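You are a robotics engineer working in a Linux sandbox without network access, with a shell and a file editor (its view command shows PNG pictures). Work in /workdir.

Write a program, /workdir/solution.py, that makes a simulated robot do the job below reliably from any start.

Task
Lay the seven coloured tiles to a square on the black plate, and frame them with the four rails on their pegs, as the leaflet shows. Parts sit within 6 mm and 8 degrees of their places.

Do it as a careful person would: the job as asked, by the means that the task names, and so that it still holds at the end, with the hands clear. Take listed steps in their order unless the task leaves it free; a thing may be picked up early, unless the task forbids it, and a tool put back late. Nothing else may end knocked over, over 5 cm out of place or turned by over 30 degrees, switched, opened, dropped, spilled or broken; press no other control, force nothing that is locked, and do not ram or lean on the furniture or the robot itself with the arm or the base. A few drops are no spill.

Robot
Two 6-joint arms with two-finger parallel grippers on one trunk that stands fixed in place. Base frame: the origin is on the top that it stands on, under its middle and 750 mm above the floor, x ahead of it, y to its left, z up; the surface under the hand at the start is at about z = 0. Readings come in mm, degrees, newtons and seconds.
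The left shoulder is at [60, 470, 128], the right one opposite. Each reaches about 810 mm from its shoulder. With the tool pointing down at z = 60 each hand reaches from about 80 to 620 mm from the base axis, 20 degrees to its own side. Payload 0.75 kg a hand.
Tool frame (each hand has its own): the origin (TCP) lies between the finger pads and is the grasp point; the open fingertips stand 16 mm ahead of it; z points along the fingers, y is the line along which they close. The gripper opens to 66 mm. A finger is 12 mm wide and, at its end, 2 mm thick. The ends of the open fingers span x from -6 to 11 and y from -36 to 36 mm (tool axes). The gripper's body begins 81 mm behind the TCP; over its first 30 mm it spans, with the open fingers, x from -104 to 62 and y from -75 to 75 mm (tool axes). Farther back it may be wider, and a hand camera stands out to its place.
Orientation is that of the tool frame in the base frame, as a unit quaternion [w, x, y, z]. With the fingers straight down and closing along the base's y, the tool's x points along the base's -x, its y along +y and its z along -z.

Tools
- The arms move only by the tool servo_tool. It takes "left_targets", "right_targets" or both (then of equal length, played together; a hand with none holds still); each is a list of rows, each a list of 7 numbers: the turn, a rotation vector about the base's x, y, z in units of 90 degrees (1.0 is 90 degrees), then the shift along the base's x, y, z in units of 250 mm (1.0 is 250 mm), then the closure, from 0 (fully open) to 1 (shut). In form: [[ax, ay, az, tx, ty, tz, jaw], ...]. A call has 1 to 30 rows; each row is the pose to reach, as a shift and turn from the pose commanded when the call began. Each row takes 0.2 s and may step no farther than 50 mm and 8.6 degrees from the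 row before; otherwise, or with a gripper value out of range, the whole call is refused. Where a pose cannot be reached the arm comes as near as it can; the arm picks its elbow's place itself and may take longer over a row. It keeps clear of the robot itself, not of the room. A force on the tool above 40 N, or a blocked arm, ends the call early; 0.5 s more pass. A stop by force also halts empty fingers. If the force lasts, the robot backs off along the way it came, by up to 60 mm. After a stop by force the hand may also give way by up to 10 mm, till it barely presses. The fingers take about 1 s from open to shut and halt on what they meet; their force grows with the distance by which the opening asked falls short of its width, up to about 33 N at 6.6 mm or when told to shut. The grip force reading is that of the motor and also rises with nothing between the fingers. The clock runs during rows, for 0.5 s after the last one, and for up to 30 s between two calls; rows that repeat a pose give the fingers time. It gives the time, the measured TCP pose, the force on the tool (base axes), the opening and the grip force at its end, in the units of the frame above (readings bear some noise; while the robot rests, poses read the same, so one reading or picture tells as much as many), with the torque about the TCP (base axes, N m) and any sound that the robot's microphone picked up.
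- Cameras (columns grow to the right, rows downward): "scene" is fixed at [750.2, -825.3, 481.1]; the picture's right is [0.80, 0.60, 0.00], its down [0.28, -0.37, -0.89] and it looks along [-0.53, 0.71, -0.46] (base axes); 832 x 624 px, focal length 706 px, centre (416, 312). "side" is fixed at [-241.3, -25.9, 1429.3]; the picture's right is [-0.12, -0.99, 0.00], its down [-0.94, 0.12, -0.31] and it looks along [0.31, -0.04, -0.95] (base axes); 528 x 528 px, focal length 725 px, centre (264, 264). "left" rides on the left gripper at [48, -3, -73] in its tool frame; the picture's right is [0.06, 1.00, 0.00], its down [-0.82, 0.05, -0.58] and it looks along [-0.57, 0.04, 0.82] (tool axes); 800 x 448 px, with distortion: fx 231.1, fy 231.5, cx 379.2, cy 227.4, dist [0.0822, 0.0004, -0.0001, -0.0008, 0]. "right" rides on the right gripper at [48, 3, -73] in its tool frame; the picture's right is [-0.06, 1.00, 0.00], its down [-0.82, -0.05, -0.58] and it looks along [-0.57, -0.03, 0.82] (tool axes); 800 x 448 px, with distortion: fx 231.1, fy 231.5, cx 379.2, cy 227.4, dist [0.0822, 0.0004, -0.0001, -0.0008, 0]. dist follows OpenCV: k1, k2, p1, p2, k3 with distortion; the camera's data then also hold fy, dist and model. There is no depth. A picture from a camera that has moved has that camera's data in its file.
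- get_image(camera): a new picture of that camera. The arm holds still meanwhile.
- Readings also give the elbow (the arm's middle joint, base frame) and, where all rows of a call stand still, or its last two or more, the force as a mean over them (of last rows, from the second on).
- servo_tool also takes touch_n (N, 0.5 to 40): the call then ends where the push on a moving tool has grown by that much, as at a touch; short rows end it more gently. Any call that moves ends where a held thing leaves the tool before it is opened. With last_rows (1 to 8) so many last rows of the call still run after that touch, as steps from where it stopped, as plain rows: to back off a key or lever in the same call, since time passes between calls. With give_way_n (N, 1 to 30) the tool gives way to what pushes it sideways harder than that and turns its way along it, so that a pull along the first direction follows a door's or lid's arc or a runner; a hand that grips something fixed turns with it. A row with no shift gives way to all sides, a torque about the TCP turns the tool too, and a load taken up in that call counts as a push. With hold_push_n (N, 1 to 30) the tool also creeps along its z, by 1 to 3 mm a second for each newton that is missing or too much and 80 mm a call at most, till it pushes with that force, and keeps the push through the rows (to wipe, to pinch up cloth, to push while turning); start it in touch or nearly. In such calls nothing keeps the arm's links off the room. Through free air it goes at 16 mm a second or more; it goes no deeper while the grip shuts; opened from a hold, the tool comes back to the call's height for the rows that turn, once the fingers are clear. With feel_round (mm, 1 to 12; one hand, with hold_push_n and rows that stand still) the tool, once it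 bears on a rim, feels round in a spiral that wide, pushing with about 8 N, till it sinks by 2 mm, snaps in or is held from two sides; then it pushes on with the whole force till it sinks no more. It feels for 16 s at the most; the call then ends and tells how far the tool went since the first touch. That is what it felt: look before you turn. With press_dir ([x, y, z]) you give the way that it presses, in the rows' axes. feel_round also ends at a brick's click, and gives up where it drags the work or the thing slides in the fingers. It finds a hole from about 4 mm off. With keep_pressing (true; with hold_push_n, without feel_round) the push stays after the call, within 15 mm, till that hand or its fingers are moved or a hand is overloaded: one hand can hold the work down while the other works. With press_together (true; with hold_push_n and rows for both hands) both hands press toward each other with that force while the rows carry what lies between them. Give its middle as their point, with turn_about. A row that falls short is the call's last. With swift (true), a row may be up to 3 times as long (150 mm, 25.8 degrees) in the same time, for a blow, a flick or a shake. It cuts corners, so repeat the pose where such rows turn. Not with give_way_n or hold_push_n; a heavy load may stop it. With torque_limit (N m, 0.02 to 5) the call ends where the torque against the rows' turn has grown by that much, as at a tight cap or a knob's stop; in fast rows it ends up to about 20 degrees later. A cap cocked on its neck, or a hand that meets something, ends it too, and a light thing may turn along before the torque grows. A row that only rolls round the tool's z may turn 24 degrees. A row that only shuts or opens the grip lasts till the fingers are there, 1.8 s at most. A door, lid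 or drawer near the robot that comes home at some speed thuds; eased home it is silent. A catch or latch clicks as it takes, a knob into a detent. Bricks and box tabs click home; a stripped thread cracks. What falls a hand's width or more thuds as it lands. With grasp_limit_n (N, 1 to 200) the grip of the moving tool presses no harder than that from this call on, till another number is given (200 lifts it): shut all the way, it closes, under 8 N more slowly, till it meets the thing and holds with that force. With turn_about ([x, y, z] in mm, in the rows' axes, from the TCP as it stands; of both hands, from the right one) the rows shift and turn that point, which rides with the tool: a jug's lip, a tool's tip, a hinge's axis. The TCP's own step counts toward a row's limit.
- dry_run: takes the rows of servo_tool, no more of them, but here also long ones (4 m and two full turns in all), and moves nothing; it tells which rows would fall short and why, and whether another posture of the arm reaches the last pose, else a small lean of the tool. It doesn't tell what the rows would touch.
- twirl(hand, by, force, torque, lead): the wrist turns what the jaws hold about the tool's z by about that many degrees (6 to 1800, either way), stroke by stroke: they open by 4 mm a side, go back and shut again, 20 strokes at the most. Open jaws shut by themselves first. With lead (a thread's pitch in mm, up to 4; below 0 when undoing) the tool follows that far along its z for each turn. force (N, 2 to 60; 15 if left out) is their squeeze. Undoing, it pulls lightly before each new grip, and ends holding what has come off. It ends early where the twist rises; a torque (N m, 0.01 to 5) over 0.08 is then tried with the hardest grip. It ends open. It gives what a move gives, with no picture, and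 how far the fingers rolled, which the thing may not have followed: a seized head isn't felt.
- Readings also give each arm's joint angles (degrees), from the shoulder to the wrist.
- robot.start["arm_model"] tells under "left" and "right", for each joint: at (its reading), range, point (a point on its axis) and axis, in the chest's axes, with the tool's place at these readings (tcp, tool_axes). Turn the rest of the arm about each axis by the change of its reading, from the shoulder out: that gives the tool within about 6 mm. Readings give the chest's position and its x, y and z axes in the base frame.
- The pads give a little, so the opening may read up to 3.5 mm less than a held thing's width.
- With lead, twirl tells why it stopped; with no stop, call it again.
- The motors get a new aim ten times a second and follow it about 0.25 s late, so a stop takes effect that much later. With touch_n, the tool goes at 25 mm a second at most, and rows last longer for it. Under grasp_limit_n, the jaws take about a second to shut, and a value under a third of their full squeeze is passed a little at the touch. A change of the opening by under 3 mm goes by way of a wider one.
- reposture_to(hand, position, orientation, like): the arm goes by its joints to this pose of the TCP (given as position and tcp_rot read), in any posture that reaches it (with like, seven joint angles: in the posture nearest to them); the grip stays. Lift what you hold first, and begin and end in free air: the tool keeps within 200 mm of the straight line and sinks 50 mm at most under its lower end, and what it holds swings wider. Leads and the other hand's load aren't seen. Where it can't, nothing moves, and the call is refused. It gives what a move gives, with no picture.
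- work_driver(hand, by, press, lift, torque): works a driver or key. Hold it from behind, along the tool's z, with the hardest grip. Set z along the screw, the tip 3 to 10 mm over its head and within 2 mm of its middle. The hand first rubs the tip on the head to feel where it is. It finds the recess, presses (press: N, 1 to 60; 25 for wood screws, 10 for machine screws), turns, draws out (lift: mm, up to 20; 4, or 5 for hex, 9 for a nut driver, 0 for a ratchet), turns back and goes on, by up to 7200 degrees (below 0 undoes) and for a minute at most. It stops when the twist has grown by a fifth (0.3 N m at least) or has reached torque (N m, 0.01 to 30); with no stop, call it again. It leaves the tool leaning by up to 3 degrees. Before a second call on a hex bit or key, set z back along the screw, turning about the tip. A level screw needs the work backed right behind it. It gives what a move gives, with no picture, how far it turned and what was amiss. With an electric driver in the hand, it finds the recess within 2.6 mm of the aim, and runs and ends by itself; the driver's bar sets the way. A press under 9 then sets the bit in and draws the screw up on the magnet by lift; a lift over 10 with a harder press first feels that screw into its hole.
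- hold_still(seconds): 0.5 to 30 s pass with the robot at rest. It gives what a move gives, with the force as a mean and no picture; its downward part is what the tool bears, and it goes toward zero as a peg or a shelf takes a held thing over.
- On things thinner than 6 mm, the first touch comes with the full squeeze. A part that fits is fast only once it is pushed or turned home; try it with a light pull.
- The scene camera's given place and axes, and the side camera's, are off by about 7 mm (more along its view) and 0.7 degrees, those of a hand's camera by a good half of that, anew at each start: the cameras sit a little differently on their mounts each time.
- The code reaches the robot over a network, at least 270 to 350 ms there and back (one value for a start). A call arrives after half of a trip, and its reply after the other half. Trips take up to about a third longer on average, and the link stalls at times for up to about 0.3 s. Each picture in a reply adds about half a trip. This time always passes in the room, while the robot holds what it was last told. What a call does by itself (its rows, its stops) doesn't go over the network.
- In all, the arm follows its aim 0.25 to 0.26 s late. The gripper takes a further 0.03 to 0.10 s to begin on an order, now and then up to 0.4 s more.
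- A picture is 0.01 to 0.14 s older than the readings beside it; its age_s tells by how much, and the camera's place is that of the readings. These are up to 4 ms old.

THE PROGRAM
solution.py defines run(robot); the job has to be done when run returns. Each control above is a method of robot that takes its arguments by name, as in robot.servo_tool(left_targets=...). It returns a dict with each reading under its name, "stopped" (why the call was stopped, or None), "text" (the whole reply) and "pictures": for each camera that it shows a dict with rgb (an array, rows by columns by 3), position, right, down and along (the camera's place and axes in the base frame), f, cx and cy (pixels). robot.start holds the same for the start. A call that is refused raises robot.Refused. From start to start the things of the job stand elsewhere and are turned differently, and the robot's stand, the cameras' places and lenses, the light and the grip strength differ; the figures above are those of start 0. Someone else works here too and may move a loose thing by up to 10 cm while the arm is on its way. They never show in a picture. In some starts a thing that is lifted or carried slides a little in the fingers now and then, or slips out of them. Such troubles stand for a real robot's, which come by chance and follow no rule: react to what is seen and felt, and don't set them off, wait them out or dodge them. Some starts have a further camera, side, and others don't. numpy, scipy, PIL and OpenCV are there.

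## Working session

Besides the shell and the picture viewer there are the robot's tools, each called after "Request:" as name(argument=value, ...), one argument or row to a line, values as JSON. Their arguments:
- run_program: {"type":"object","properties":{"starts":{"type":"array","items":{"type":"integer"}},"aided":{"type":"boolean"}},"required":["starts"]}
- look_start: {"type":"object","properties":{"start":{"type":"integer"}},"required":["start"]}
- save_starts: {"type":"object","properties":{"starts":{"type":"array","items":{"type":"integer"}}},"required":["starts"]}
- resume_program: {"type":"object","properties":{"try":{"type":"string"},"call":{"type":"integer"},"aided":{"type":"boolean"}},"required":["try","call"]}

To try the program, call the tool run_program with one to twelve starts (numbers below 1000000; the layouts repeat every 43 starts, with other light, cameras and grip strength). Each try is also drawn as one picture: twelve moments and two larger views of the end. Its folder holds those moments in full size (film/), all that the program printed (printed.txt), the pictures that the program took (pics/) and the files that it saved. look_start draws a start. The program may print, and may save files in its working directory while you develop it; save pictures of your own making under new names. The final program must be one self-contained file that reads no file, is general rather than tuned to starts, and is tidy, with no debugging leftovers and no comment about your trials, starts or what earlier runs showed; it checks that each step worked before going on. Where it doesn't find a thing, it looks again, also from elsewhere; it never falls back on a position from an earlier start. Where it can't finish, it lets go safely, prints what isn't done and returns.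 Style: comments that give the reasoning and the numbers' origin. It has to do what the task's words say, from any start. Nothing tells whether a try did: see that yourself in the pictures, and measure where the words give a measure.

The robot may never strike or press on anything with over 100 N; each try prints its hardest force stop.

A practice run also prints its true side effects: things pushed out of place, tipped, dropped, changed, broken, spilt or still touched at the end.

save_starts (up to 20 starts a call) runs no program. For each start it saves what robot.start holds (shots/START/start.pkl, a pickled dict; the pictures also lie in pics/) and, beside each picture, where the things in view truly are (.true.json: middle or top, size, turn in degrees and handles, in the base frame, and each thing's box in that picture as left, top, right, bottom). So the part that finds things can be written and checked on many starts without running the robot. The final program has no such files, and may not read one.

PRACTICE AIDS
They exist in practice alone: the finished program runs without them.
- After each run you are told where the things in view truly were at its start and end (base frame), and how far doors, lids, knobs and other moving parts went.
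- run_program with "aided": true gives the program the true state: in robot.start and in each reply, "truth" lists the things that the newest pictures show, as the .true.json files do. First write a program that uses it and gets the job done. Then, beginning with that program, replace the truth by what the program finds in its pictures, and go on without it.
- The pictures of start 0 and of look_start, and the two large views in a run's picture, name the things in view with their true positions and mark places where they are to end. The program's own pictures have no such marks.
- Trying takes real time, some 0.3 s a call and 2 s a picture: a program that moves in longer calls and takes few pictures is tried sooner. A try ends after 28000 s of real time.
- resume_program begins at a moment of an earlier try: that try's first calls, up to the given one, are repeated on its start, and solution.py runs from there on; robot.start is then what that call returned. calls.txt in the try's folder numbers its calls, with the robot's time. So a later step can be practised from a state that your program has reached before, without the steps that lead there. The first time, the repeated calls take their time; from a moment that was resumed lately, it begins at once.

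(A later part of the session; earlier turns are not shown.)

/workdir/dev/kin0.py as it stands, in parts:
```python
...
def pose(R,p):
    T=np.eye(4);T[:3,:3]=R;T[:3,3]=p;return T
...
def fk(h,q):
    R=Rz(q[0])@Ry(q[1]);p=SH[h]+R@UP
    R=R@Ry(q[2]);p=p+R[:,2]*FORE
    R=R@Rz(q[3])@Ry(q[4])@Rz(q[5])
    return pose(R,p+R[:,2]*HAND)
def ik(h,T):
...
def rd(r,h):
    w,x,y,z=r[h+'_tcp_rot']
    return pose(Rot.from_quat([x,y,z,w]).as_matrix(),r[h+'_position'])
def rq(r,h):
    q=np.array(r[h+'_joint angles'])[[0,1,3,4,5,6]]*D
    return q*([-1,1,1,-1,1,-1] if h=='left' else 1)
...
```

Request:
run_program(
  starts=[3,9,8,2],
  aided=true,
)

```text
start 3: the program ran to its end; ended at 251 s after 138 calls; force stops 0; side effects: none; picture: runs/008_start3/film.png
truly, at the start (base frame, mm): frame rail middle [278.0, -239.0, 16.0], turned -100.0 degrees; frame rail middle [137.0, -206.0, 6.0], turned -176.0 degrees; frame rail middle [365.0, -210.0, 16.0], turned -90.0 degrees; frame rail middle [415.0, -210.0, 16.0], turned -90.0 degrees; large triangle tile middle [133.0, 272.0, 3.0], turned -59.0 degrees; large triangle tile middle [283.0, 300.0, 3.0], turned -25.0 degrees; small triangle tile middle [121.0, 0.0, 6.0], turned 127.0 degrees; small triangle tile middle [170.0, 257.0, 8.0], turned 31.0 degrees; parallelogram tile middle [155.0, -260.0, 3.0], turned -98.0 degrees; medium triangle tile middle [308.0, 177.0, 3.0], turned -94.0 degrees; square tile middle [89.0, 22.0, 3.0], turned -66.0 degrees; frame plate middle [280.0, 25.0, 11.0], turned -90.0 degrees; tangram leaflet middle [545.0, 10.0, 133.0], turned -90.0 degrees; turntable switch middle [399.0, -470.0, 27.0], turned to -12.0 degrees (shut -12.0, open 12.0); colour reader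 switch middle [285.0, -467.0, 33.0], turned to -12.0 degrees (shut -12.0, open 12.0); rail board middle [340.0, -210.0, 5.0], turned -90.0 degrees
truly, at the end (base frame, mm): frame rail middle [278.0, -239.0, 16.0], turned -100.0 degrees; frame rail middle [137.0, -206.0, 6.0], turned -176.0 degrees; frame rail middle [365.0, -210.0, 16.0], turned -90.0 degrees; frame rail middle [415.0, -210.0, 16.0], turned -90.0 degrees; large triangle tile middle [133.0, 272.0, 3.0], turned -59.0 degrees; large triangle tile middle [283.0, 300.0, 3.0], turned -25.0 degrees; small triangle tile middle [121.0, 0.0, 6.0], turned 127.0 degrees; small triangle tile middle [170.0, 257.0, 8.0], turned 31.0 degrees; parallelogram tile middle [155.0, -260.0, 3.0], turned -98.0 degrees; medium triangle tile middle [308.0, 177.0, 3.0], turned -94.0 degrees; square tile middle [89.0, 22.0, 3.0], turned -66.0 degrees; colour reader switch middle [285.0, -467.0, 33.0], turned to -12.0 degrees (shut -12.0, open 12.0); read button middle [216.0, -467.0, 34.0], slid to -0.0 (shut 0.0, open 3.0); colour reader middle [250.0, -425.0, 14.0], turned -90.0 degrees; wooden cube middle [365.0, 425.0, 15.0], turned -78.0 degrees; tangram tray middle [225.0, 475.0, 5.0], turned -90.0 degrees
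truly, parts that move: turntable switch turns from -12 (shut) to 12 (open) degrees: -12 at the start, -12 to -12 on the way, -12 at the end; colour reader switch turns from -12 (shut) to 12 (open) degrees: -12 at the start, -12 to -12 on the way, -12 at the end; read button slides from 0 (shut) to 3 (open) mm: -0 at the start, -0 to -0 on the way, -0 at the end; turntable plate turns from 0 (shut) to 360 (open) degrees: -0 at the start, -0 to -0 on the way, -0 at the end

start 9: the program ran to its end; ended at 252 s after 138 calls; force stops 0; side effects: none; picture: runs/008_start9/film.png
truly, at the start (base frame, mm): frame rail middle [84.0, -89.0, 6.0], turned -103.0 degrees; frame rail middle [227.0, -129.0, 14.0], turned 0.0 degrees; frame rail middle [345.0, -221.0, 16.0], turned 75.0 degrees; frame rail middle [397.0, -163.0, 16.0], turned 89.0 degrees; large triangle tile middle [129.0, 307.0, 3.0], turned 1.0 degrees; large triangle tile middle [443.0, 297.0, 3.0], turned -75.0 degrees; small triangle tile middle [166.0, -197.0, 3.0], turned -50.0 degrees; small triangle tile middle [259.0, 279.0, 3.0], turned 94.0 degrees; parallelogram tile middle [154.0, -263.0, 3.0], turned -89.0 degrees; medium triangle tile middle [302.0, 198.0, 3.0], turned -77.0 degrees; square tile middle [112.0, 29.0, 3.0], turned -172.0 degrees; frame plate middle [280.0, 25.0, 11.0], turned -90.0 degrees; tangram leaflet middle [545.0, 10.0, 133.0], turned -90.0 degrees; rail board middle [340.0, -210.0, 5.0], turned -90.0 degrees; colour reader middle [250.0, -425.0, 14.0], turned -90.0 degrees; colour reader switch middle [285.0, -467.0, 33.0], turned to -12.0 degrees (shut -12.0, open 12.0)
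truly, at the end (base frame, mm): frame rail middle [84.0, -89.0, 6.0], turned -103.0 degrees; frame rail middle [227.0, -129.0, 14.0], turned 0.0 degrees; frame rail middle [345.0, -221.0, 16.0], turned 75.0 degrees; frame rail middle [397.0, -163.0, 16.0], turned 89.0 degrees; large triangle tile middle [129.0, 307.0, 3.0], turned 1.0 degrees; large triangle tile middle [443.0, 297.0, 3.0], turned -75.0 degrees; small triangle tile middle [166.0, -197.0, 3.0], turned -50.0 degrees; small triangle tile middle [259.0, 279.0, 3.0], turned 94.0 degrees; parallelogram tile middle [154.0, -263.0, 3.0], turned -89.0 degrees; medium triangle tile middle [302.0, 198.0, 3.0], turned -77.0 degrees; square tile middle [112.0, 29.0, 3.0], turned -172.0 degrees; colour reader switch middle [285.0, -467.0, 33.0], turned to -12.0 degrees (shut -12.0, open 12.0); read button middle [216.0, -467.0, 34.0], slid to -0.0 (shut 0.0, open 3.0); colour reader middle [250.0, -425.0, 14.0], turned -90.0 degrees; wooden cube middle [365.0, 425.0, 15.0], turned -78.0 degrees; turntable switch middle [399.0, -470.0, 27.0], turned to -12.0 degrees (shut -12.0, open 12.0)
truly, parts that move: colour reader switch turns from -12 (shut) to 12 (open) degrees: -12 at the start, -12 to -12 on the way, -12 at the end; read button slides from 0 (shut) to 3 (open) mm: -0 at the start, -0 to -0 on the way, -0 at the end; turntable switch turns from -12 (shut) to 12 (open) degrees: -12 at the start, -12 to -12 on the way, -12 at the end; timer start button slides from 0 (shut) to 3 (open) mm: -0 at the start, -0 to -0 on the way, -0 at the end; turntable plate turns from 0 (shut) to 360 (open) degrees: -0 at the start, -0 to -0 on the way, -0 at the end

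start 8: the program ran to its end; ended at 250 s after 139 calls; force stops 0; side effects: none; picture: runs/008_start8/film.png
truly, at the start (base frame, mm): frame rail middle [265.0, -226.0, 16.0], turned -75.0 degrees; frame rail middle [315.0, -260.0, 16.0], turned -90.0 degrees; frame rail middle [365.0, -260.0, 16.0], turned -90.0 degrees; frame rail middle [415.0, -260.0, 16.0], turned -90.0 degrees; large triangle tile middle [70.0, 241.0, 3.0], turned -112.0 degrees; large triangle tile middle [330.0, 246.0, 3.0], turned -74.0 degrees; small triangle tile middle [123.0, -212.0, 3.0], turned 66.0 degrees; small triangle tile middle [372.0, 125.0, 3.0], turned -21.0 degrees; parallelogram tile middle [134.0, -326.0, 3.0], turned -133.0 degrees; medium triangle tile middle [332.0, 149.0, 3.0], turned -89.0 degrees; square tile middle [110.0, 136.0, 3.0], turned -74.0 degrees; frame plate middle [280.0, -25.0, 11.0], turned -90.0 degrees; tangram leaflet middle [555.0, -39.0, 133.0], turned -90.0 degrees; colour reader switch middle [285.0, -517.0, 33.0], turned to -12.0 degrees (shut -12.0, open 12.0); turntable switch middle [399.0, -520.0, 27.0], turned to -12.0 degrees (shut -12.0, open 12.0); colour reader middle [250.0, -475.0, 14.0], turned -90.0 degrees
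truly, at the end (base frame, mm): frame rail middle [265.0, -226.0, 16.0], turned -75.0 degrees; frame rail middle [315.0, -260.0, 16.0], turned -90.0 degrees; frame rail middle [365.0, -260.0, 16.0], turned -90.0 degrees; frame rail middle [415.0, -260.0, 16.0], turned -90.0 degrees; large triangle tile middle [70.0, 241.0, 3.0], turned -112.0 degrees; large triangle tile middle [330.0, 246.0, 3.0], turned -74.0 degrees; small triangle tile middle [123.0, -212.0, 3.0], turned 66.0 degrees; small triangle tile middle [372.0, 125.0, 3.0], turned -21.0 degrees; parallelogram tile middle [134.0, -326.0, 3.0], turned -133.0 degrees; medium triangle tile middle [332.0, 149.0, 3.0], turned -89.0 degrees; square tile middle [110.0, 136.0, 3.0], turned -74.0 degrees; wooden cube middle [365.0, 375.0, 15.0], turned -78.0 degrees; tangram tray middle [225.0, 425.0, 5.0], turned -90.0 degrees; wooden cube middle [375.0, 445.0, 15.0], turned -110.0 degrees; wooden cube middle [345.0, 515.0, 15.0], turned -55.0 degrees; colour reader switch middle [285.0, -517.0, 33.0], turned to -12.0 degrees (shut -12.0, open 12.0)
truly, parts that move: colour reader switch turns from -12 (shut) to 12 (open) degrees: -12 at the start, -12 to -12 on the way, -12 at the end; turntable switch turns from -12 (shut) to 12 (open) degrees: -12 at the start, -12 to -12 on the way, -12 at the end; read button slides from 0 (shut) to 3 (open) mm: -0 at the start, -0 to -0 on the way, -0 at the end

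start 2: the program crashed; ended at 154 s after 86 calls; force stops 0; side effects: none; picture: runs/008_start2/film.png
truly, at the start (base frame, mm): frame rail middle [338.0, -318.0, 6.0], turned 1.0 degrees; frame rail middle [365.0, -206.0, 16.0], turned -90.0 degrees; frame rail middle [422.0, -215.0, 16.0], turned -84.0 degrees; frame rail middle [504.0, -291.0, 10.0], turned 69.0 degrees; large triangle tile middle [219.0, 315.0, 3.0], turned -96.0 degrees; large triangle tile middle [384.0, 303.0, 3.0], turned -87.0 degrees; small triangle tile middle [146.0, -19.0, 3.0], turned -132.0 degrees; small triangle tile middle [256.0, 217.0, 8.0], turned 71.0 degrees; parallelogram tile middle [187.0, -149.0, 3.0], turned 169.0 degrees; medium triangle tile middle [153.0, 100.0, 3.0], turned 42.0 degrees; square tile middle [253.0, 218.0, 3.0], turned -29.0 degrees; frame plate middle [330.0, 25.0, 11.0], turned -90.0 degrees; tangram leaflet middle [595.0, 10.0, 133.0], turned -90.0 degrees; rail board middle [390.0, -206.0, 5.0], turned -90.0 degrees; wooden cube middle [415.0, 425.0, 15.0], turned -78.0 degrees; colour reader middle [300.0, -425.0, 14.0], turned -90.0 degrees
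truly, at the end (base frame, mm): frame rail middle [338.0, -318.0, 6.0], turned 1.0 degrees; frame rail middle [365.0, -206.0, 16.0], turned -90.0 degrees; frame rail middle [422.0, -215.0, 16.0], turned -84.0 degrees; frame rail middle [504.0, -291.0, 10.0], turned 69.0 degrees; large triangle tile middle [219.0, 315.0, 3.0], turned -96.0 degrees; large triangle tile middle [384.0, 303.0, 3.0], turned -87.0 degrees; small triangle tile middle [146.0, -19.0, 3.0], turned -132.0 degrees; small triangle tile middle [256.0, 217.0, 8.0], turned 71.0 degrees; parallelogram tile middle [187.0, -149.0, 3.0], turned 169.0 degrees; medium triangle tile middle [153.0, 100.0, 3.0], turned 42.0 degrees; square tile middle [253.0, 218.0, 3.0], turned -29.0 degrees; frame plate middle [330.0, 25.0, 11.0], turned -90.0 degrees; rail board middle [390.0, -206.0, 5.0], turned -90.0 degrees; tangram tray middle [275.0, 475.0, 5.0], turned -90.0 degrees; wooden cube middle [415.0, 425.0, 15.0], turned -78.0 degrees; wooden cube middle [425.0, 495.0, 15.0], turned -110.0 degrees
truly, parts that move: read button slides from 0 (shut) to 3 (open) mm: -0 at the start, -0 to -0 on the way, -0 at the end; colour reader switch turns from -12 (shut) to 12 (open) degrees: -12 at the start, -12 to -12 on the way, -12 at the end; turntable switch turns from -12 (shut) to 12 (open) degrees: -12 at the start, -12 to -12 on the way, -12 at the end; timer start button slides from 0 (shut) to 3 (open) mm: -0 at the start, -0 to -0 on the way, -0 at the end; turntable plate turns from 0 (shut) to 360 (open) degrees: -0 at the start, -0 to -0 on the way, -0 at the end
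Traceback (most recent call last):
  File "solution.py", line 80, in run
    a.play([fk(h,q0+(q-q0)*(i+1)/m) for i in range(m)],jaw=[0,0,0.5,0.3][n%4])
    ~~~~~~^^^^^^^^^^^^^^^^^^^^^^^^^^^^^^^^^^^^^^^^^^^^^^^^^^^^^^^^^^^^^^^^^^^^
  File "solution.py", line 43, in play
    r=getattr(s.r,'servo_tool')(**{s.h+'_targets':[[float(v) for v in s.row(T,s.jaw)] for T in part]},**k)
Refused: row 1 steps farther than a row can; nothing moved
```

```bash
cd /workdir; ls -la --time-style=full-iso runs/008_start*/{solution.py,log.pkl} | cut -c30-; df -h . | tail -1; cat > dev/a3.py <<'E'
import sys; sys.path.insert(0,'dev')
from kin0 import *
import cv2
np.set_printoptions(precision=2,suppress=True,linewidth=200)
L=pickle.load(open(f'runs/008_start3/log.pkl','rb'))
ims=[]
for e in L:
    if e['kind']!='pic': continue
    h=e['h'];p=e['r']['pictures'][h];T=rd(e['last'],h)
    C=pose(np.array([p['right'],p['down'],p['along']]).T,p['position'])
    M=np.linalg.inv(T)@C
    if len(ims)%3==0: print(h,M[:3,3],M[:3,2]*100,(rq(e['last'],h)-ik(h,e['cmd']))/D, T[:3,3]-e['cmd'][:3,3],T[:3,3]-fk(h,rq(e['last'],h))[:3,3])
    ims.append(p['rgb'][:,:,::-1])
def sheet(I,n): return np.vstack([np.hstack(I[i:i+n]) for i in range(0,len(I),n)])
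cv2.imwrite('v/a.png',sheet([ims[i] for i in (0,1,3,29,32,33)],2))
cv2.imwrite('v/b.png',cv2.resize(sheet(ims[5:17],3),None,fx=0.7,fy=0.7,interpolation=cv2.INTER_AREA))
E
python3 dev/a3.py
```

```text
4089 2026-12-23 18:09:16.355006637 +0000 runs/008_start2/solution.py
6825 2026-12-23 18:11:52.457125640 +0000 runs/008_start3/log.pkl
4089 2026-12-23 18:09:18.478285406 +0000 runs/008_start3/solution.py
0122 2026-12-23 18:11:54.217125714 +0000 runs/008_start8/log.pkl
4089 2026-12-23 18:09:18.778875381 +0000 runs/008_start8/solution.py
7794 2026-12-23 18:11:53.185125670 +0000 runs/008_start9/log.pkl
4089 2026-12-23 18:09:19.134723375 +0000 runs/008_start9/solution.py
/dev/vda        252G  2.1G   80G   3% /
left [ 46.39  -3.72 -72.57] [-57.25   3.72  81.92] [ 0.67 -0.95  1.85 -0.8  -1.    0.57] [-2.5  1.9 -5.2] [ 0.45 -0.31 -0.06]
left [ 46.51  -3.5  -72.59] [-57.29   3.37  81.9 ] [ 0.23 -1.06  3.32 -0.2  -2.46  0.13] [ 0.1  1.7 -9.8] [ 0.18  0.04 -0.48]
left [ 47.42  -2.66 -72.27] [-57.41   3.37  81.81] [0.13 1.04 0.02 0.06 1.47 0.31] [-1.48  4.71 -8.66] [-0.05 -0.58  0.12]
left [ 46.73  -2.73 -72.13] [-57.17   3.44  81.97] [ 0.12  0.27  3.   -0.17 -2.49  0.41] [ -1.43   2.43 -17.72] [ 0.1  -0.02 -0.31]
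left [ 46.71  -1.72 -72.36] [-57.22   3.69  81.93] [ 0.29 -0.47  2.66 -1.49 -1.48 -0.17] [-3.31  1.49 -8.79] [ 0.3 -0.1  0.3]
left [ 45.6   -3.43 -71.62] [-57.45   3.75  81.77] [-0.53 -0.92  2.65  0.8  -1.92 -0.72] [-3.27  2.11 -5.47] [-0.27 -0.16 -0.33]
left [ 46.98  -2.62 -71.64] [-57.31   3.39  81.87] [ 0.56  2.35 -0.64 -0.85  1.44  0.67] [  0.24   2.13 -13.94] [0.21 0.01 0.6 ]
left [ 47.01  -3.38 -71.33] [-57.52   3.39  81.73] [-0.33  2.45 -0.68  0.56  1.29 -0.38] [ -1.43   1.96 -15.24] [-0.13  0.04 -0.27]
left [ 47.01  -2.76 -71.83] [-57.49   3.5   81.75] [ 0.69  1.36  1.66 -1.27 -1.16  0.91] [  0.59   3.69 -20.92] [ 0.27 -0.1   0.06]
left [ 46.54  -3.36 -72.06] [-57.34   3.91  81.84] [-0.75  1.51  0.49  1.73  0.06 -0.97] [ -1.44   1.55 -15.31] [0.43 0.17 0.33]
right [ 45.95   3.37 -73.33] [-57.54  -3.13  81.71] [-0.03 -0.61  1.73  0.   -0.72  0.07] [-1.8 -0.6 -3.4] [-0.03  0.27  0.3 ]
right [ 46.44   3.39 -73.64] [-57.13  -3.13  82.02] [ 0.33 -0.04 -0.21 -0.87  0.04  0.01] [ 0.1 -0.3  0.3] [-0.04 -0.2  -0.18]
right [ 46.19   2.59 -72.89] [-57.41  -3.27  81.81] [-0.11 -0.35  1.07 -0.35 -0.7   0.35] [ 1.   -2.95 -2.69] [-0.03 -0.09 -0.15]
right [ 49.22   2.15 -73.21] [-57.49  -3.38  81.74] [-0.05  0.44 -0.34  0.29  1.39 -0.1 ] [-2.85 -2.99 -1.83] [-0.57  0.02 -0.4 ]
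right [ 47.49   1.32 -71.94] [-57.33  -3.48  81.86] [-0.17  1.18 -0.1   0.59 -0.29 -0.31] [-0.17  1.45 -9.01] [ 0.08  0.03 -0.1 ]
right [ 48.32   1.34 -72.79] [-57.54  -3.35  81.71] [-0.16  1.4  -0.42  0.81  0.35 -0.49] [-1.64  1.25 -8.87] [-0.3   0.25 -0.08]
right [ 46.93   3.9  -72.43] [-57.18  -3.43  81.96] [ 0.18  1.24  0.   -0.72  0.55  0.33] [-0.23 -3.14 -9.56] [-0.33 -0.12  0.1 ]
right [ 46.57   3.48 -72.02] [-57.24  -3.26  81.93] [ 0.06  1.49 -0.25 -0.55  0.52  0.42] [  0.8   -1.15 -10.52] [-0.32  0.12 -0.  ]
right [ 47.29   1.12 -72.4 ] [-57.64  -3.23  81.64] [-0.35 -0.52  1.46  0.82 -0.01 -0.74] [-2.55 -5.42 -2.57] [ 0.06 -0.07  0.28]
right [ 47.07   1.55 -72.79] [-57.67  -3.23  81.63] [ 0.01 -0.41  1.51  0.3  -0.39 -0.55] [-3.2  -3.17 -4.24] [-0.3   0.12  0.05]
```

View /workdir/v/a.png

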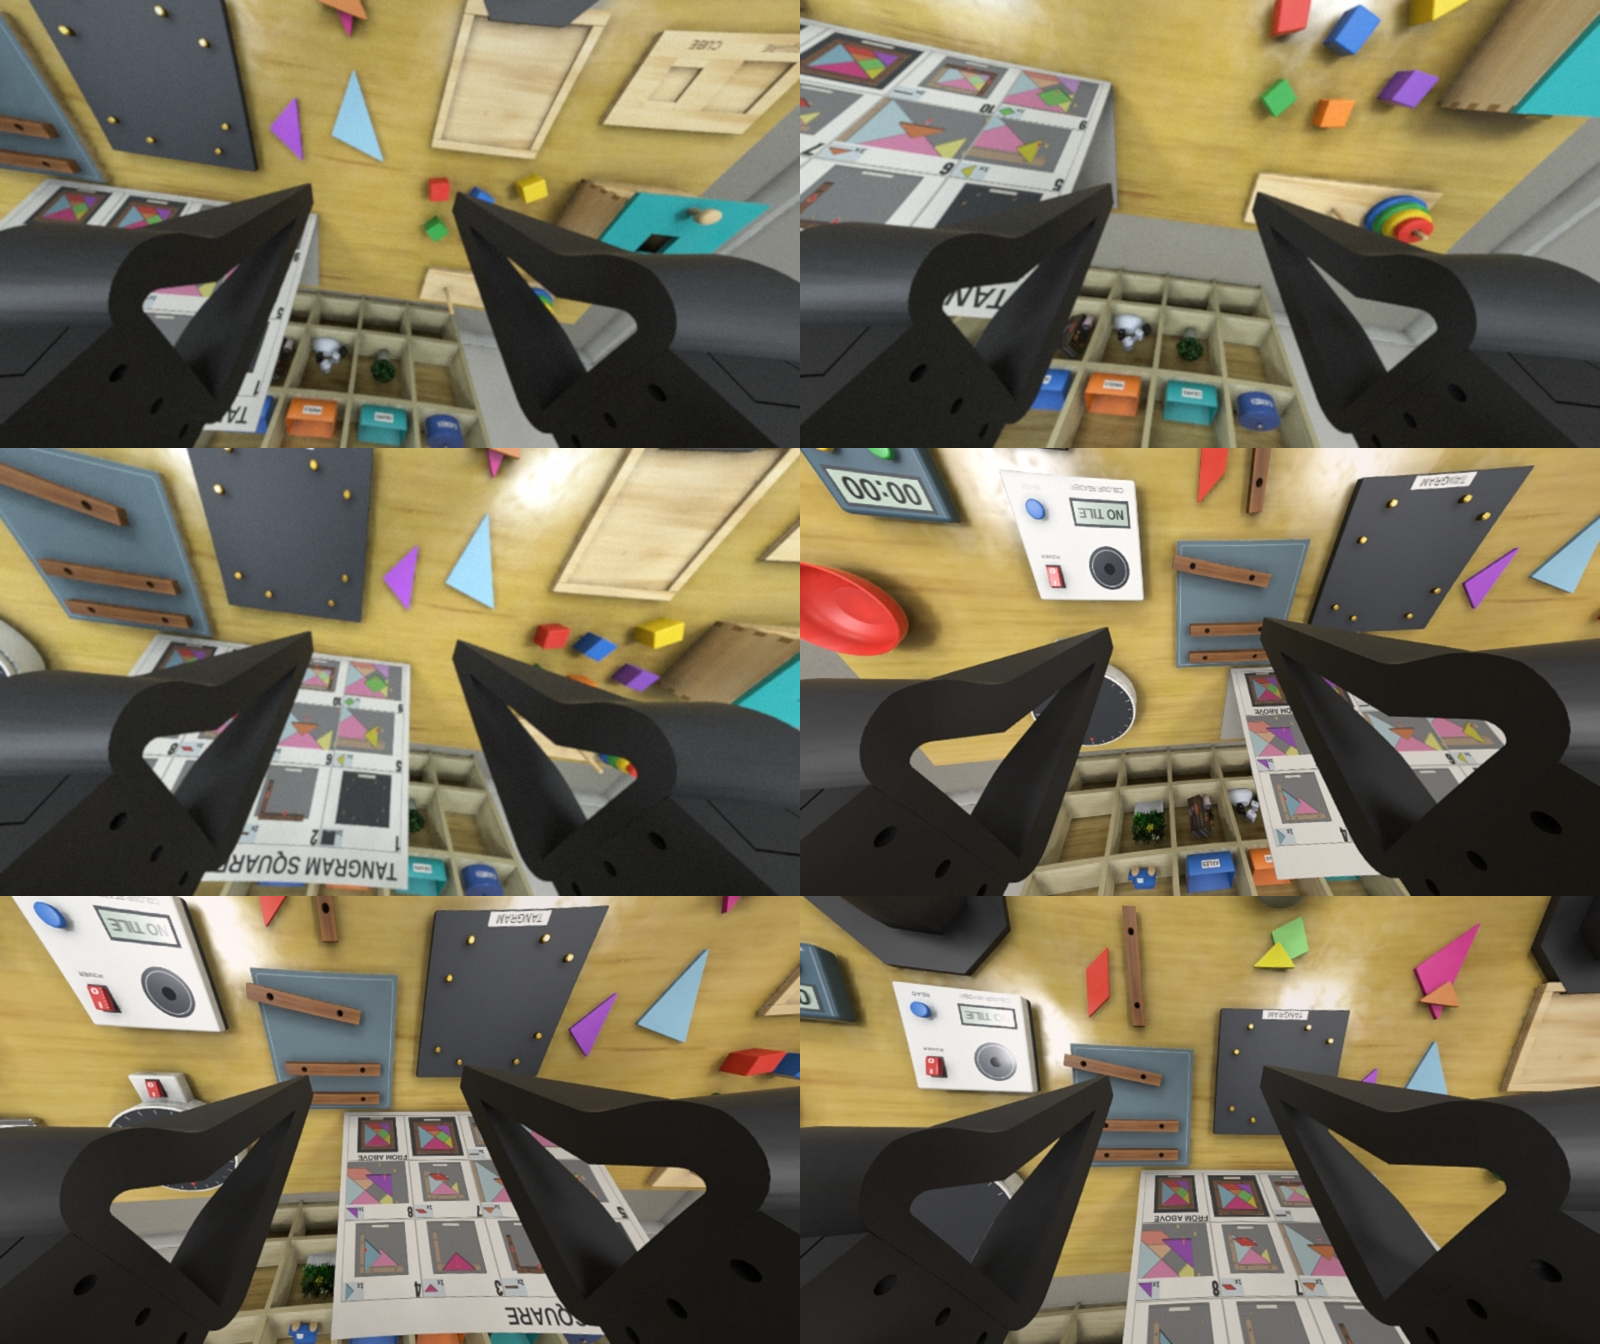

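View /workdir/v/b.png

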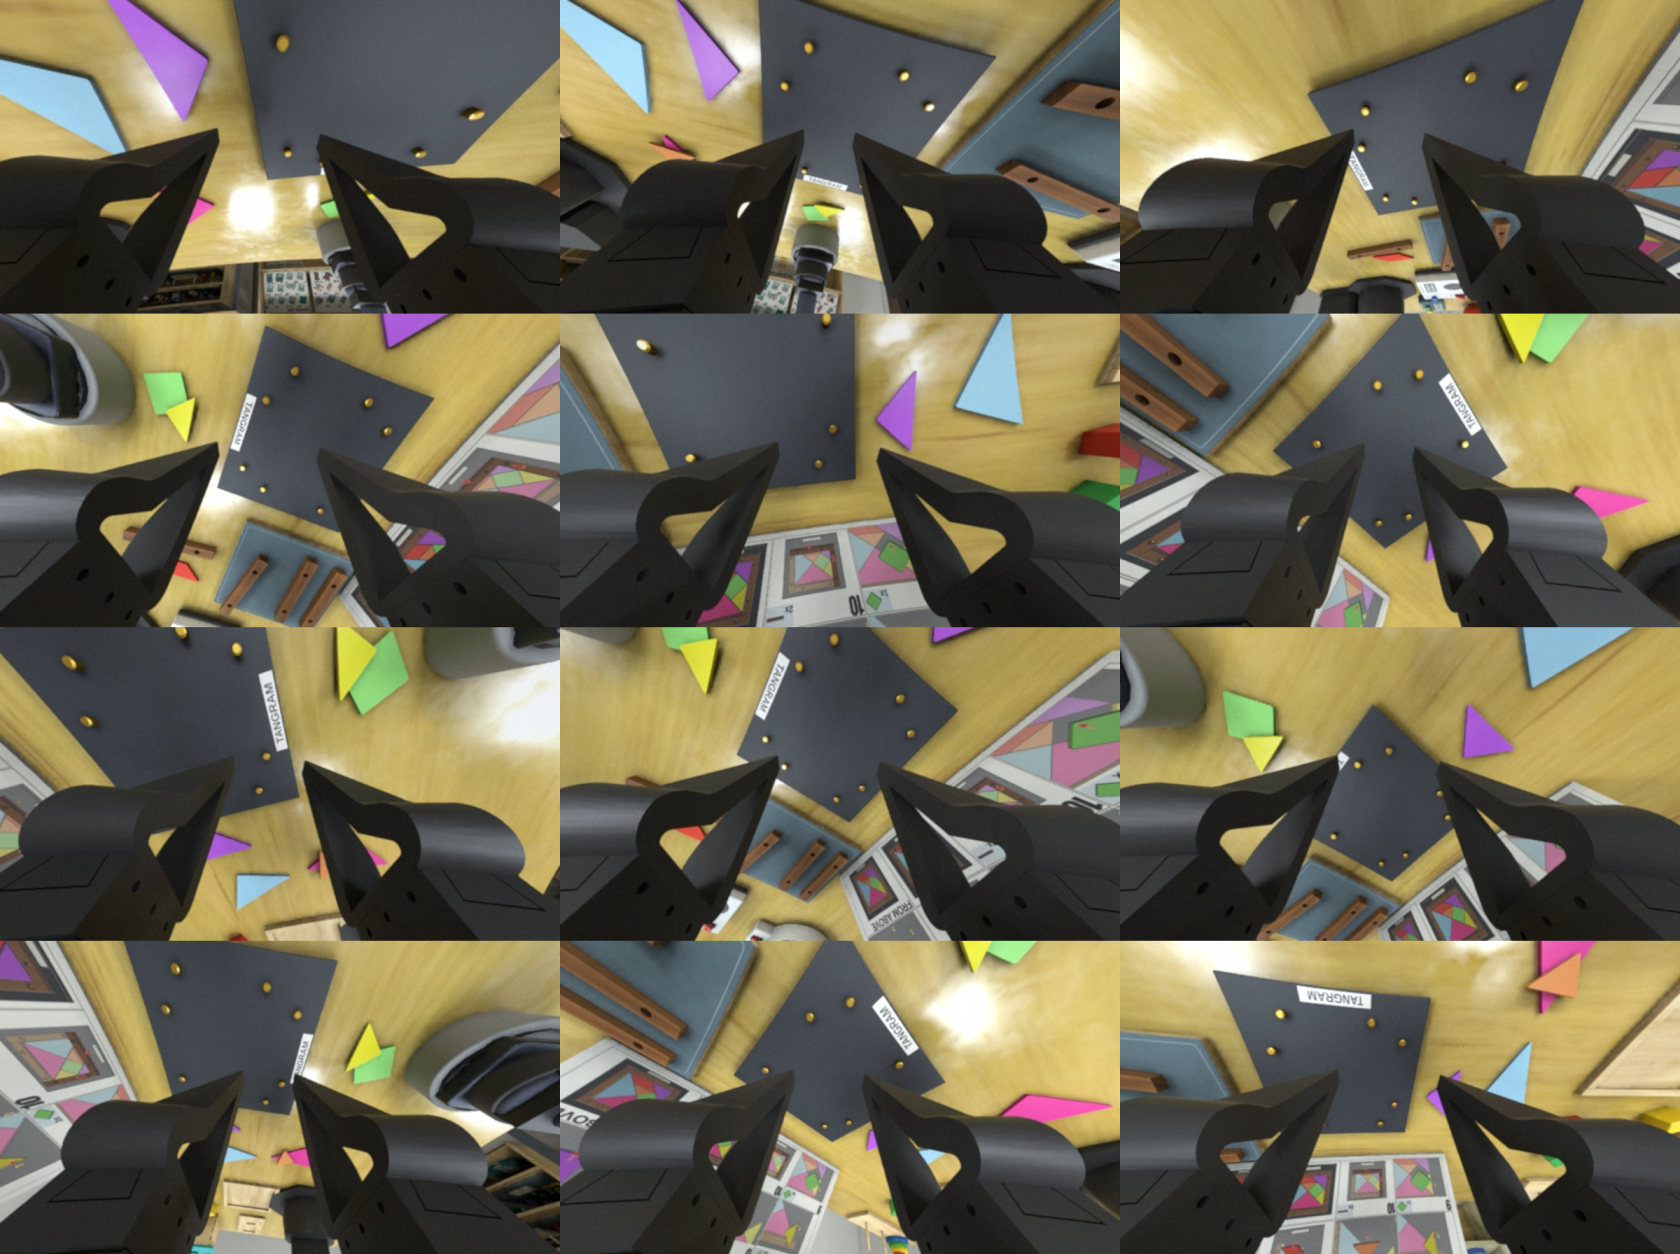

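```bash
cd /workdir; cat > dev/a4.py <<'E'
import sys; sys.path.insert(0,'dev')
from kin0 import *
import cv2
def pics(run):
    L=pickle.load(open(f'runs/{run}/log.pkl','rb'))
    return [e['r']['pictures'][e['h']]['rgb'][:,:,::-1] for e in L if e['kind']=='pic']
A=pics('008_start3');B=pics('008_start9');C=pics('008_start8')
def crop(im,x,y,w=100,h=75,f=4): return cv2.resize(im[y:y+h,x:x+w],None,fx=f,fy=f,interpolation=cv2.INTER_CUBIC)
i0=cv2.imread('runs/006_start0/pics/004_left.png');i1=cv2.imread('runs/006_start0/pics/002_left.png')
r=[[crop(A[5],355,25),crop(A[5],630,125),crop(A[5],220,60),crop(A[5],260,165)],
   [crop(i0,440,0),crop(i0,160,70),crop(i0,410,160),crop(i1,0,30)],
   [crop(i1,700,40),crop(A[10],20,20),crop(A[11],470,40),crop(A[32],260,165)]]
cv2.imwrite('v/a.png',np.vstack([np.hstack(x) for x in r]))
E
python3 dev/a4.py
```

```text
(no output)
```

View /workdir/v/a.png

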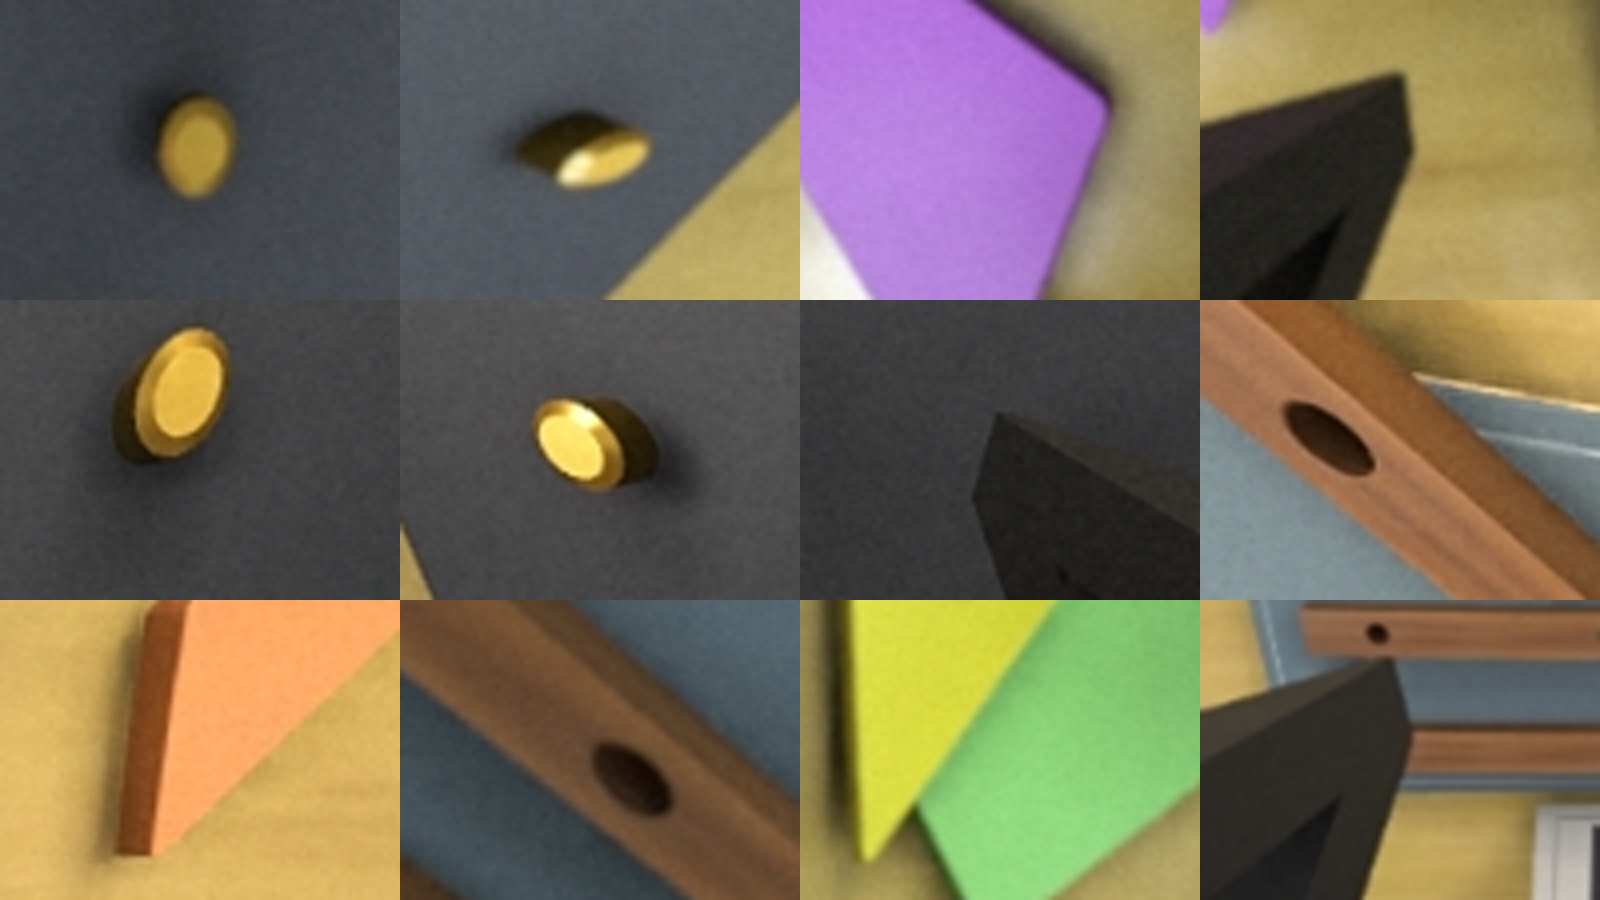

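```bash
cd /workdir; cat > dev/a5.py <<'E'
import sys; sys.path.insert(0,'dev')
from kin0 import *
import cv2
from scipy.optimize import least_squares
np.set_printoptions(precision=2,suppress=True,linewidth=200)
def K(p): return np.array([[p['f'],0,p['cx']],[0,p['fy'],p['cy']],[0,0,1]])
groups=[]
for run in ('008_start3','008_start9','008_start8'):
    L=pickle.load(open(f'runs/{run}/log.pkl','rb'))
    G={}
    for e in L:
        if e['kind']=='pic':
            G.setdefault((e['h'],round(e['last'][e['h']+'_finger_gap']/6)),[]).append(e)
    for (h,_),E in G.items():
        ims=np.array([e['r']['pictures'][h]['rgb'].max(2) for e in E],np.float32)
        g=np.percentile(ims,80,axis=0).astype(np.float32)
        groups.append((run,h,np.mean([e['last'][h+'_finger_gap'] for e in E]),g,E[0]['r']['pictures'][h],np.std([e['last'][h+'_finger_gap'] for e in E])))
pickle.dump(groups,open('dev/fg.pkl','wb'))
for g in groups: print(g[:3],g[5])
I=[g[3].astype(np.uint8) for g in groups[:6]]
cv2.imwrite('v/a.png',np.vstack([np.hstack(I[i:i+2]) for i in (0,2,4)]))
E
python3 dev/a5.py
```

```text
('008_start3', 'left', np.float64(65.9)) 0.0
('008_start3', 'left', np.float64(33.1)) 0.0
('008_start3', 'left', np.float64(46.0)) 0.0
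('008_start3', 'right', np.float64(65.9)) 0.0
('008_start3', 'right', np.float64(33.1)) 0.0
('008_start3', 'right', np.float64(46.0)) 0.0
('008_start9', 'left', np.float64(66.1)) 0.0
('008_start9', 'left', np.float64(32.9)) 0.0
('008_start9', 'left', np.float64(46.1)) 0.0
('008_start9', 'right', np.float64(66.1)) 0.0
('008_start9', 'right', np.float64(32.9)) 0.0
('008_start9', 'right', np.float64(46.1)) 0.0
('008_start8', 'left', np.float64(66.0)) 0.0
('008_start8', 'left', np.float64(33.0)) 0.0
('008_start8', 'left', np.float64(46.0)) 0.0
('008_start8', 'right', np.float64(66.0)) 0.0
('008_start8', 'right', np.float64(33.0)) 0.0
('008_start8', 'right', np.float64(46.0)) 0.0
```

View /workdir/v/a.png

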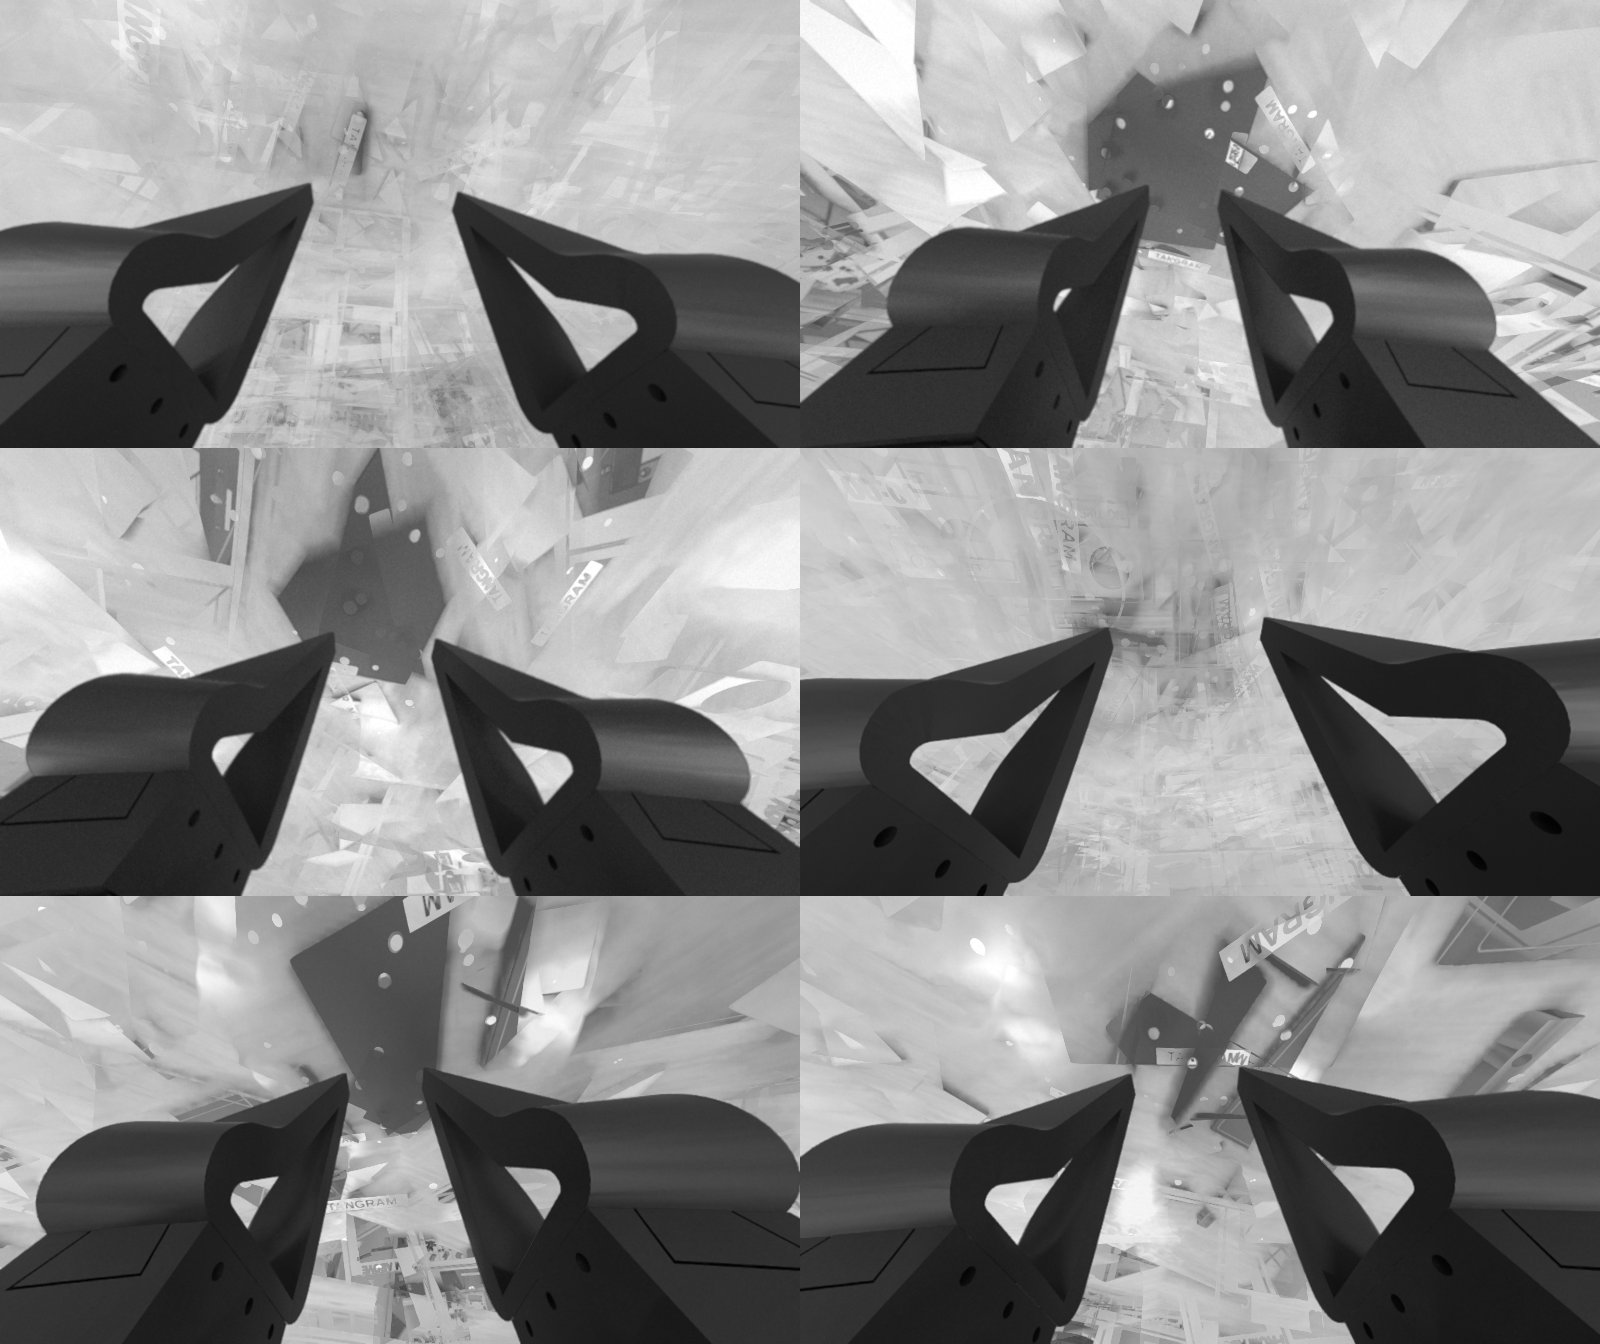

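```bash
cd /workdir; cat > dev/a6.py <<'E'
import sys; sys.path.insert(0,'dev')
from kin0 import *
import cv2
from scipy.optimize import least_squares
from scipy.ndimage import map_coordinates
np.set_printoptions(precision=2,suppress=True,linewidth=200)
G=pickle.load(open('dev/fg.pkl','rb'))
p0=G[0][4];K=np.array([[p0['f'],0,p0['cx']],[0,p0['fy'],p0['cy']],[0,0,1]]);dist=np.array(p0['dist'])
def und(uv): return cv2.undistortPointsIter(np.asarray(uv,float).reshape(-1,1,2),K,dist,None,None,(3,30,1e-9)).reshape(-1,2)
def mount(h):
    s=1 if h=='left' else -1
    z=np.array([-0.5735,0.0345*s,0.8185]);z/=np.linalg.norm(z);x=np.array([0.06*s,0.998,0]);x-=z*(x@z);x/=np.linalg.norm(x)
    return pose(np.array([x,np.cross(z,x),z]).T,[47.5,-3*s,-72.7])
obs=[]
for run,h,gap,g,p,_ in G:
    thr=62
    m=(cv2.GaussianBlur(g,(0,0),0.7)<thr).astype(np.uint8)
    for side in (-1,1):
        # tip: top-most dark pixel on that side of the middle
        xm=int(385+side*gap*1.15)
        sub=m[150:260,xm-18:xm+18];ys,xs=np.nonzero(sub);i=ys.argmin();tx,ty=xs[ys==ys[i]].mean()+xm-18,ys[i]+150
        def scan(pts,d):
            out=[]
            for q in pts:
                s=np.arange(-14,14.1,0.25);pr=map_coordinates(g,[q[1]+s*d[1],q[0]+s*d[0]],order=1)
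                j=np.argmax(pr<thr)
                if j<12 or j>len(s)-14: continue
                lo,hi=pr[j+8:j+12].mean(),pr[j-12:j-9].mean()
                if hi-lo<50: continue
                k=j-12+np.argmax(pr[j-12:]<(lo+hi)/2);f=(pr[k-1]-(lo+hi)/2)/(pr[k-1]-pr[k]);out.append(q+(s[k-1]+f*.25)*np.array(d))
            return np.array(out)
        up=scan([np.array([tx+side*k,ty+0.3*k]) for k in range(6,50,2)],(0,1))
        tip=scan([np.array([tx,ty+k]) for k in range(4,14,1)],(side,0))
        inn=scan([np.array([tx+side*(k-20)*(0.08+gap*0.0045),ty+k]) for k in range(28,150,4)],(side,0))
        for n,o in enumerate((up,tip,inn)):
            if len(o)>3: obs.append((run,h,gap,side,n,und(o)))
        #print(run,h,gap,side,tx,ty,len(up),len(tip),len(inn))
keys=sorted({o[:2] for o in obs})
def lines(x):
    # each line by two points at fixed z (or x for the tip edge)
    return [np.array([[x[0],x[1],16],[x[2],x[3],-14]]),np.array([[6,x[4],x[5]],[-6,x[6],x[7]]]),np.array([[x[8],x[9],16],[x[10],x[11],-34]])]
def res(x,show=False):
    r=[];Ls=lines(x)
    for run,h,gap,side,n,u in obs:
        k=keys.index((run,h));d=x[12+6*k:18+6*k];M=mount(h);M=pose(Rot.from_rotvec(d[3:]*D).as_matrix()@M[:3,:3],M[:3,3]+d[:3])
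        P=Ls[n].copy();P[:,1]=side*(P[:,1]+gap/2);P=(P-M[:3,3])@M[:3,:3]
        l=np.cross(P[0],P[1]);l/=np.hypot(*l[:2]);e=(u@l[:2]+l[2])*231
        r.append(e/0.3)
        if show and abs(e.mean())>0.25: print(run,h,gap,side,n,len(e),e.mean().round(2),e.std().round(2))
    r.append((x[12:].reshape(-1,6)/[2.5,2.5,2.5,.3,.3,.3]).ravel())
    return np.concatenate(r)
x=np.r_[6,2,10,15,0,16,0,16,-6,0,-12,0,np.zeros(6*len(keys))]
o=least_squares(res,x,loss='soft_l1');x=o.x;r=res(x,True);print(r.std()*.3)
for L in lines(x): print(L.ravel())
for k,kk in enumerate(keys): print(kk,x[12+6*k:18+6*k])
E
python3 dev/a6.py
```

```text
Traceback (most recent call last):
  File "/workdir/dev/a6.py", line 21, in <module>
    sub=m[150:260,xm-18:xm+18];ys,xs=np.nonzero(sub);i=ys.argmin();tx,ty=xs[ys==ys[i]].mean()+xm-18,ys[i]+150
                                                       ~~~~~~~~~^^
ValueError: attempt to get argmin of an empty sequence
```

```bash
cd /workdir; python3 - <<'E'
import pickle,numpy as np
G=pickle.load(open('dev/fg.pkl','rb'))
for run,h,gap,g,p,_ in G: print(run,h,gap,g[225,280-int((gap-66))],g[200,270-int((gap-66))],np.percentile(g[100:170,330:440],5))
E
sed -i 's/    thr=62/    thr=1.45*max(g[205,265-int(gap-66)],g[210,495+int(gap-66)])/' dev/a6.py; python3 dev/a6.py
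```

```text
008_start3 left 65.9 45.0 65.6 118.00001
008_start3 left 33.1 50.0 109.0 87.0
008_start3 left 46.0 48.0 59.0 80.0
008_start3 right 65.9 33.6 51.0 142.6
008_start3 right 33.1 39.0 61.0 70.0
008_start3 right 46.0 39.0 65.0 78.0
008_start9 left 66.1 58.4 56.8 103.0
008_start9 left 32.9 64.0 87.0 110.0
008_start9 left 46.1 40.0 63.0 105.0
008_start9 right 66.1 64.8 80.2 153.8
008_start9 right 32.9 51.0 75.0 101.0
008_start9 right 46.1 50.0 81.0 106.0
008_start8 left 66.0 39.8 38.4 155.20001
008_start8 left 33.0 48.0 47.0 69.0
008_start8 left 46.0 27.0 41.0 74.0
008_start8 right 66.0 45.0 62.6 122.600006
008_start8 right 33.0 43.0 63.0 73.0
008_start8 right 46.0 33.0 47.0 72.0
008_start3 left 65.9 -1 1 10 0.29 1.41
008_start3 left 33.1 1 2 21 -0.36 1.24
008_start3 left 46.0 1 1 10 0.49 1.4
008_start3 right 33.1 -1 0 14 -0.35 0.31
008_start3 right 33.1 1 2 19 0.38 0.82
008_start3 right 46.0 -1 2 29 0.82 2.1
008_start9 left 32.9 1 0 13 -23.99 1.66
008_start9 left 46.1 1 0 18 0.29 0.11
008_start9 right 32.9 -1 1 10 0.98 2.2
008_start9 right 32.9 1 0 6 -15.09 0.47
008_start9 right 46.1 -1 1 6 -0.79 0.8
008_start9 right 46.1 -1 2 30 0.76 1.97
008_start9 right 46.1 1 2 27 -0.56 1.84
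008_start8 right 33.0 -1 2 11 0.3 0.81
008_start8 right 33.0 1 0 5 -26.46 1.55
3.034325517588226
[  8.07   5.79  16.    14.96  15.67 -14.  ]
[ 6.   -1.89 16.77 -6.    4.67 35.26]
[ -4.76   0.58  16.   -23.09   5.64 -34.  ]
('008_start3', 'left') [ 4.21 -2.12 -1.75  0.1   0.59 -0.11]
('008_start3', 'right') [-1.97 -2.36  0.4   0.2   0.2   0.21]
('008_start8', 'left') [-0.94  0.94  2.36  0.13 -0.22  0.23]
('008_start8', 'right') [ 1.2  -3.48 -4.09 -0.11  0.01 -0.07]
('008_start9', 'left') [-0.21  0.79 -0.19  0.1  -0.32  0.13]
('008_start9', 'right') [-0.61 -2.67  2.21 -0.37 -0.05  0.2 ]
```

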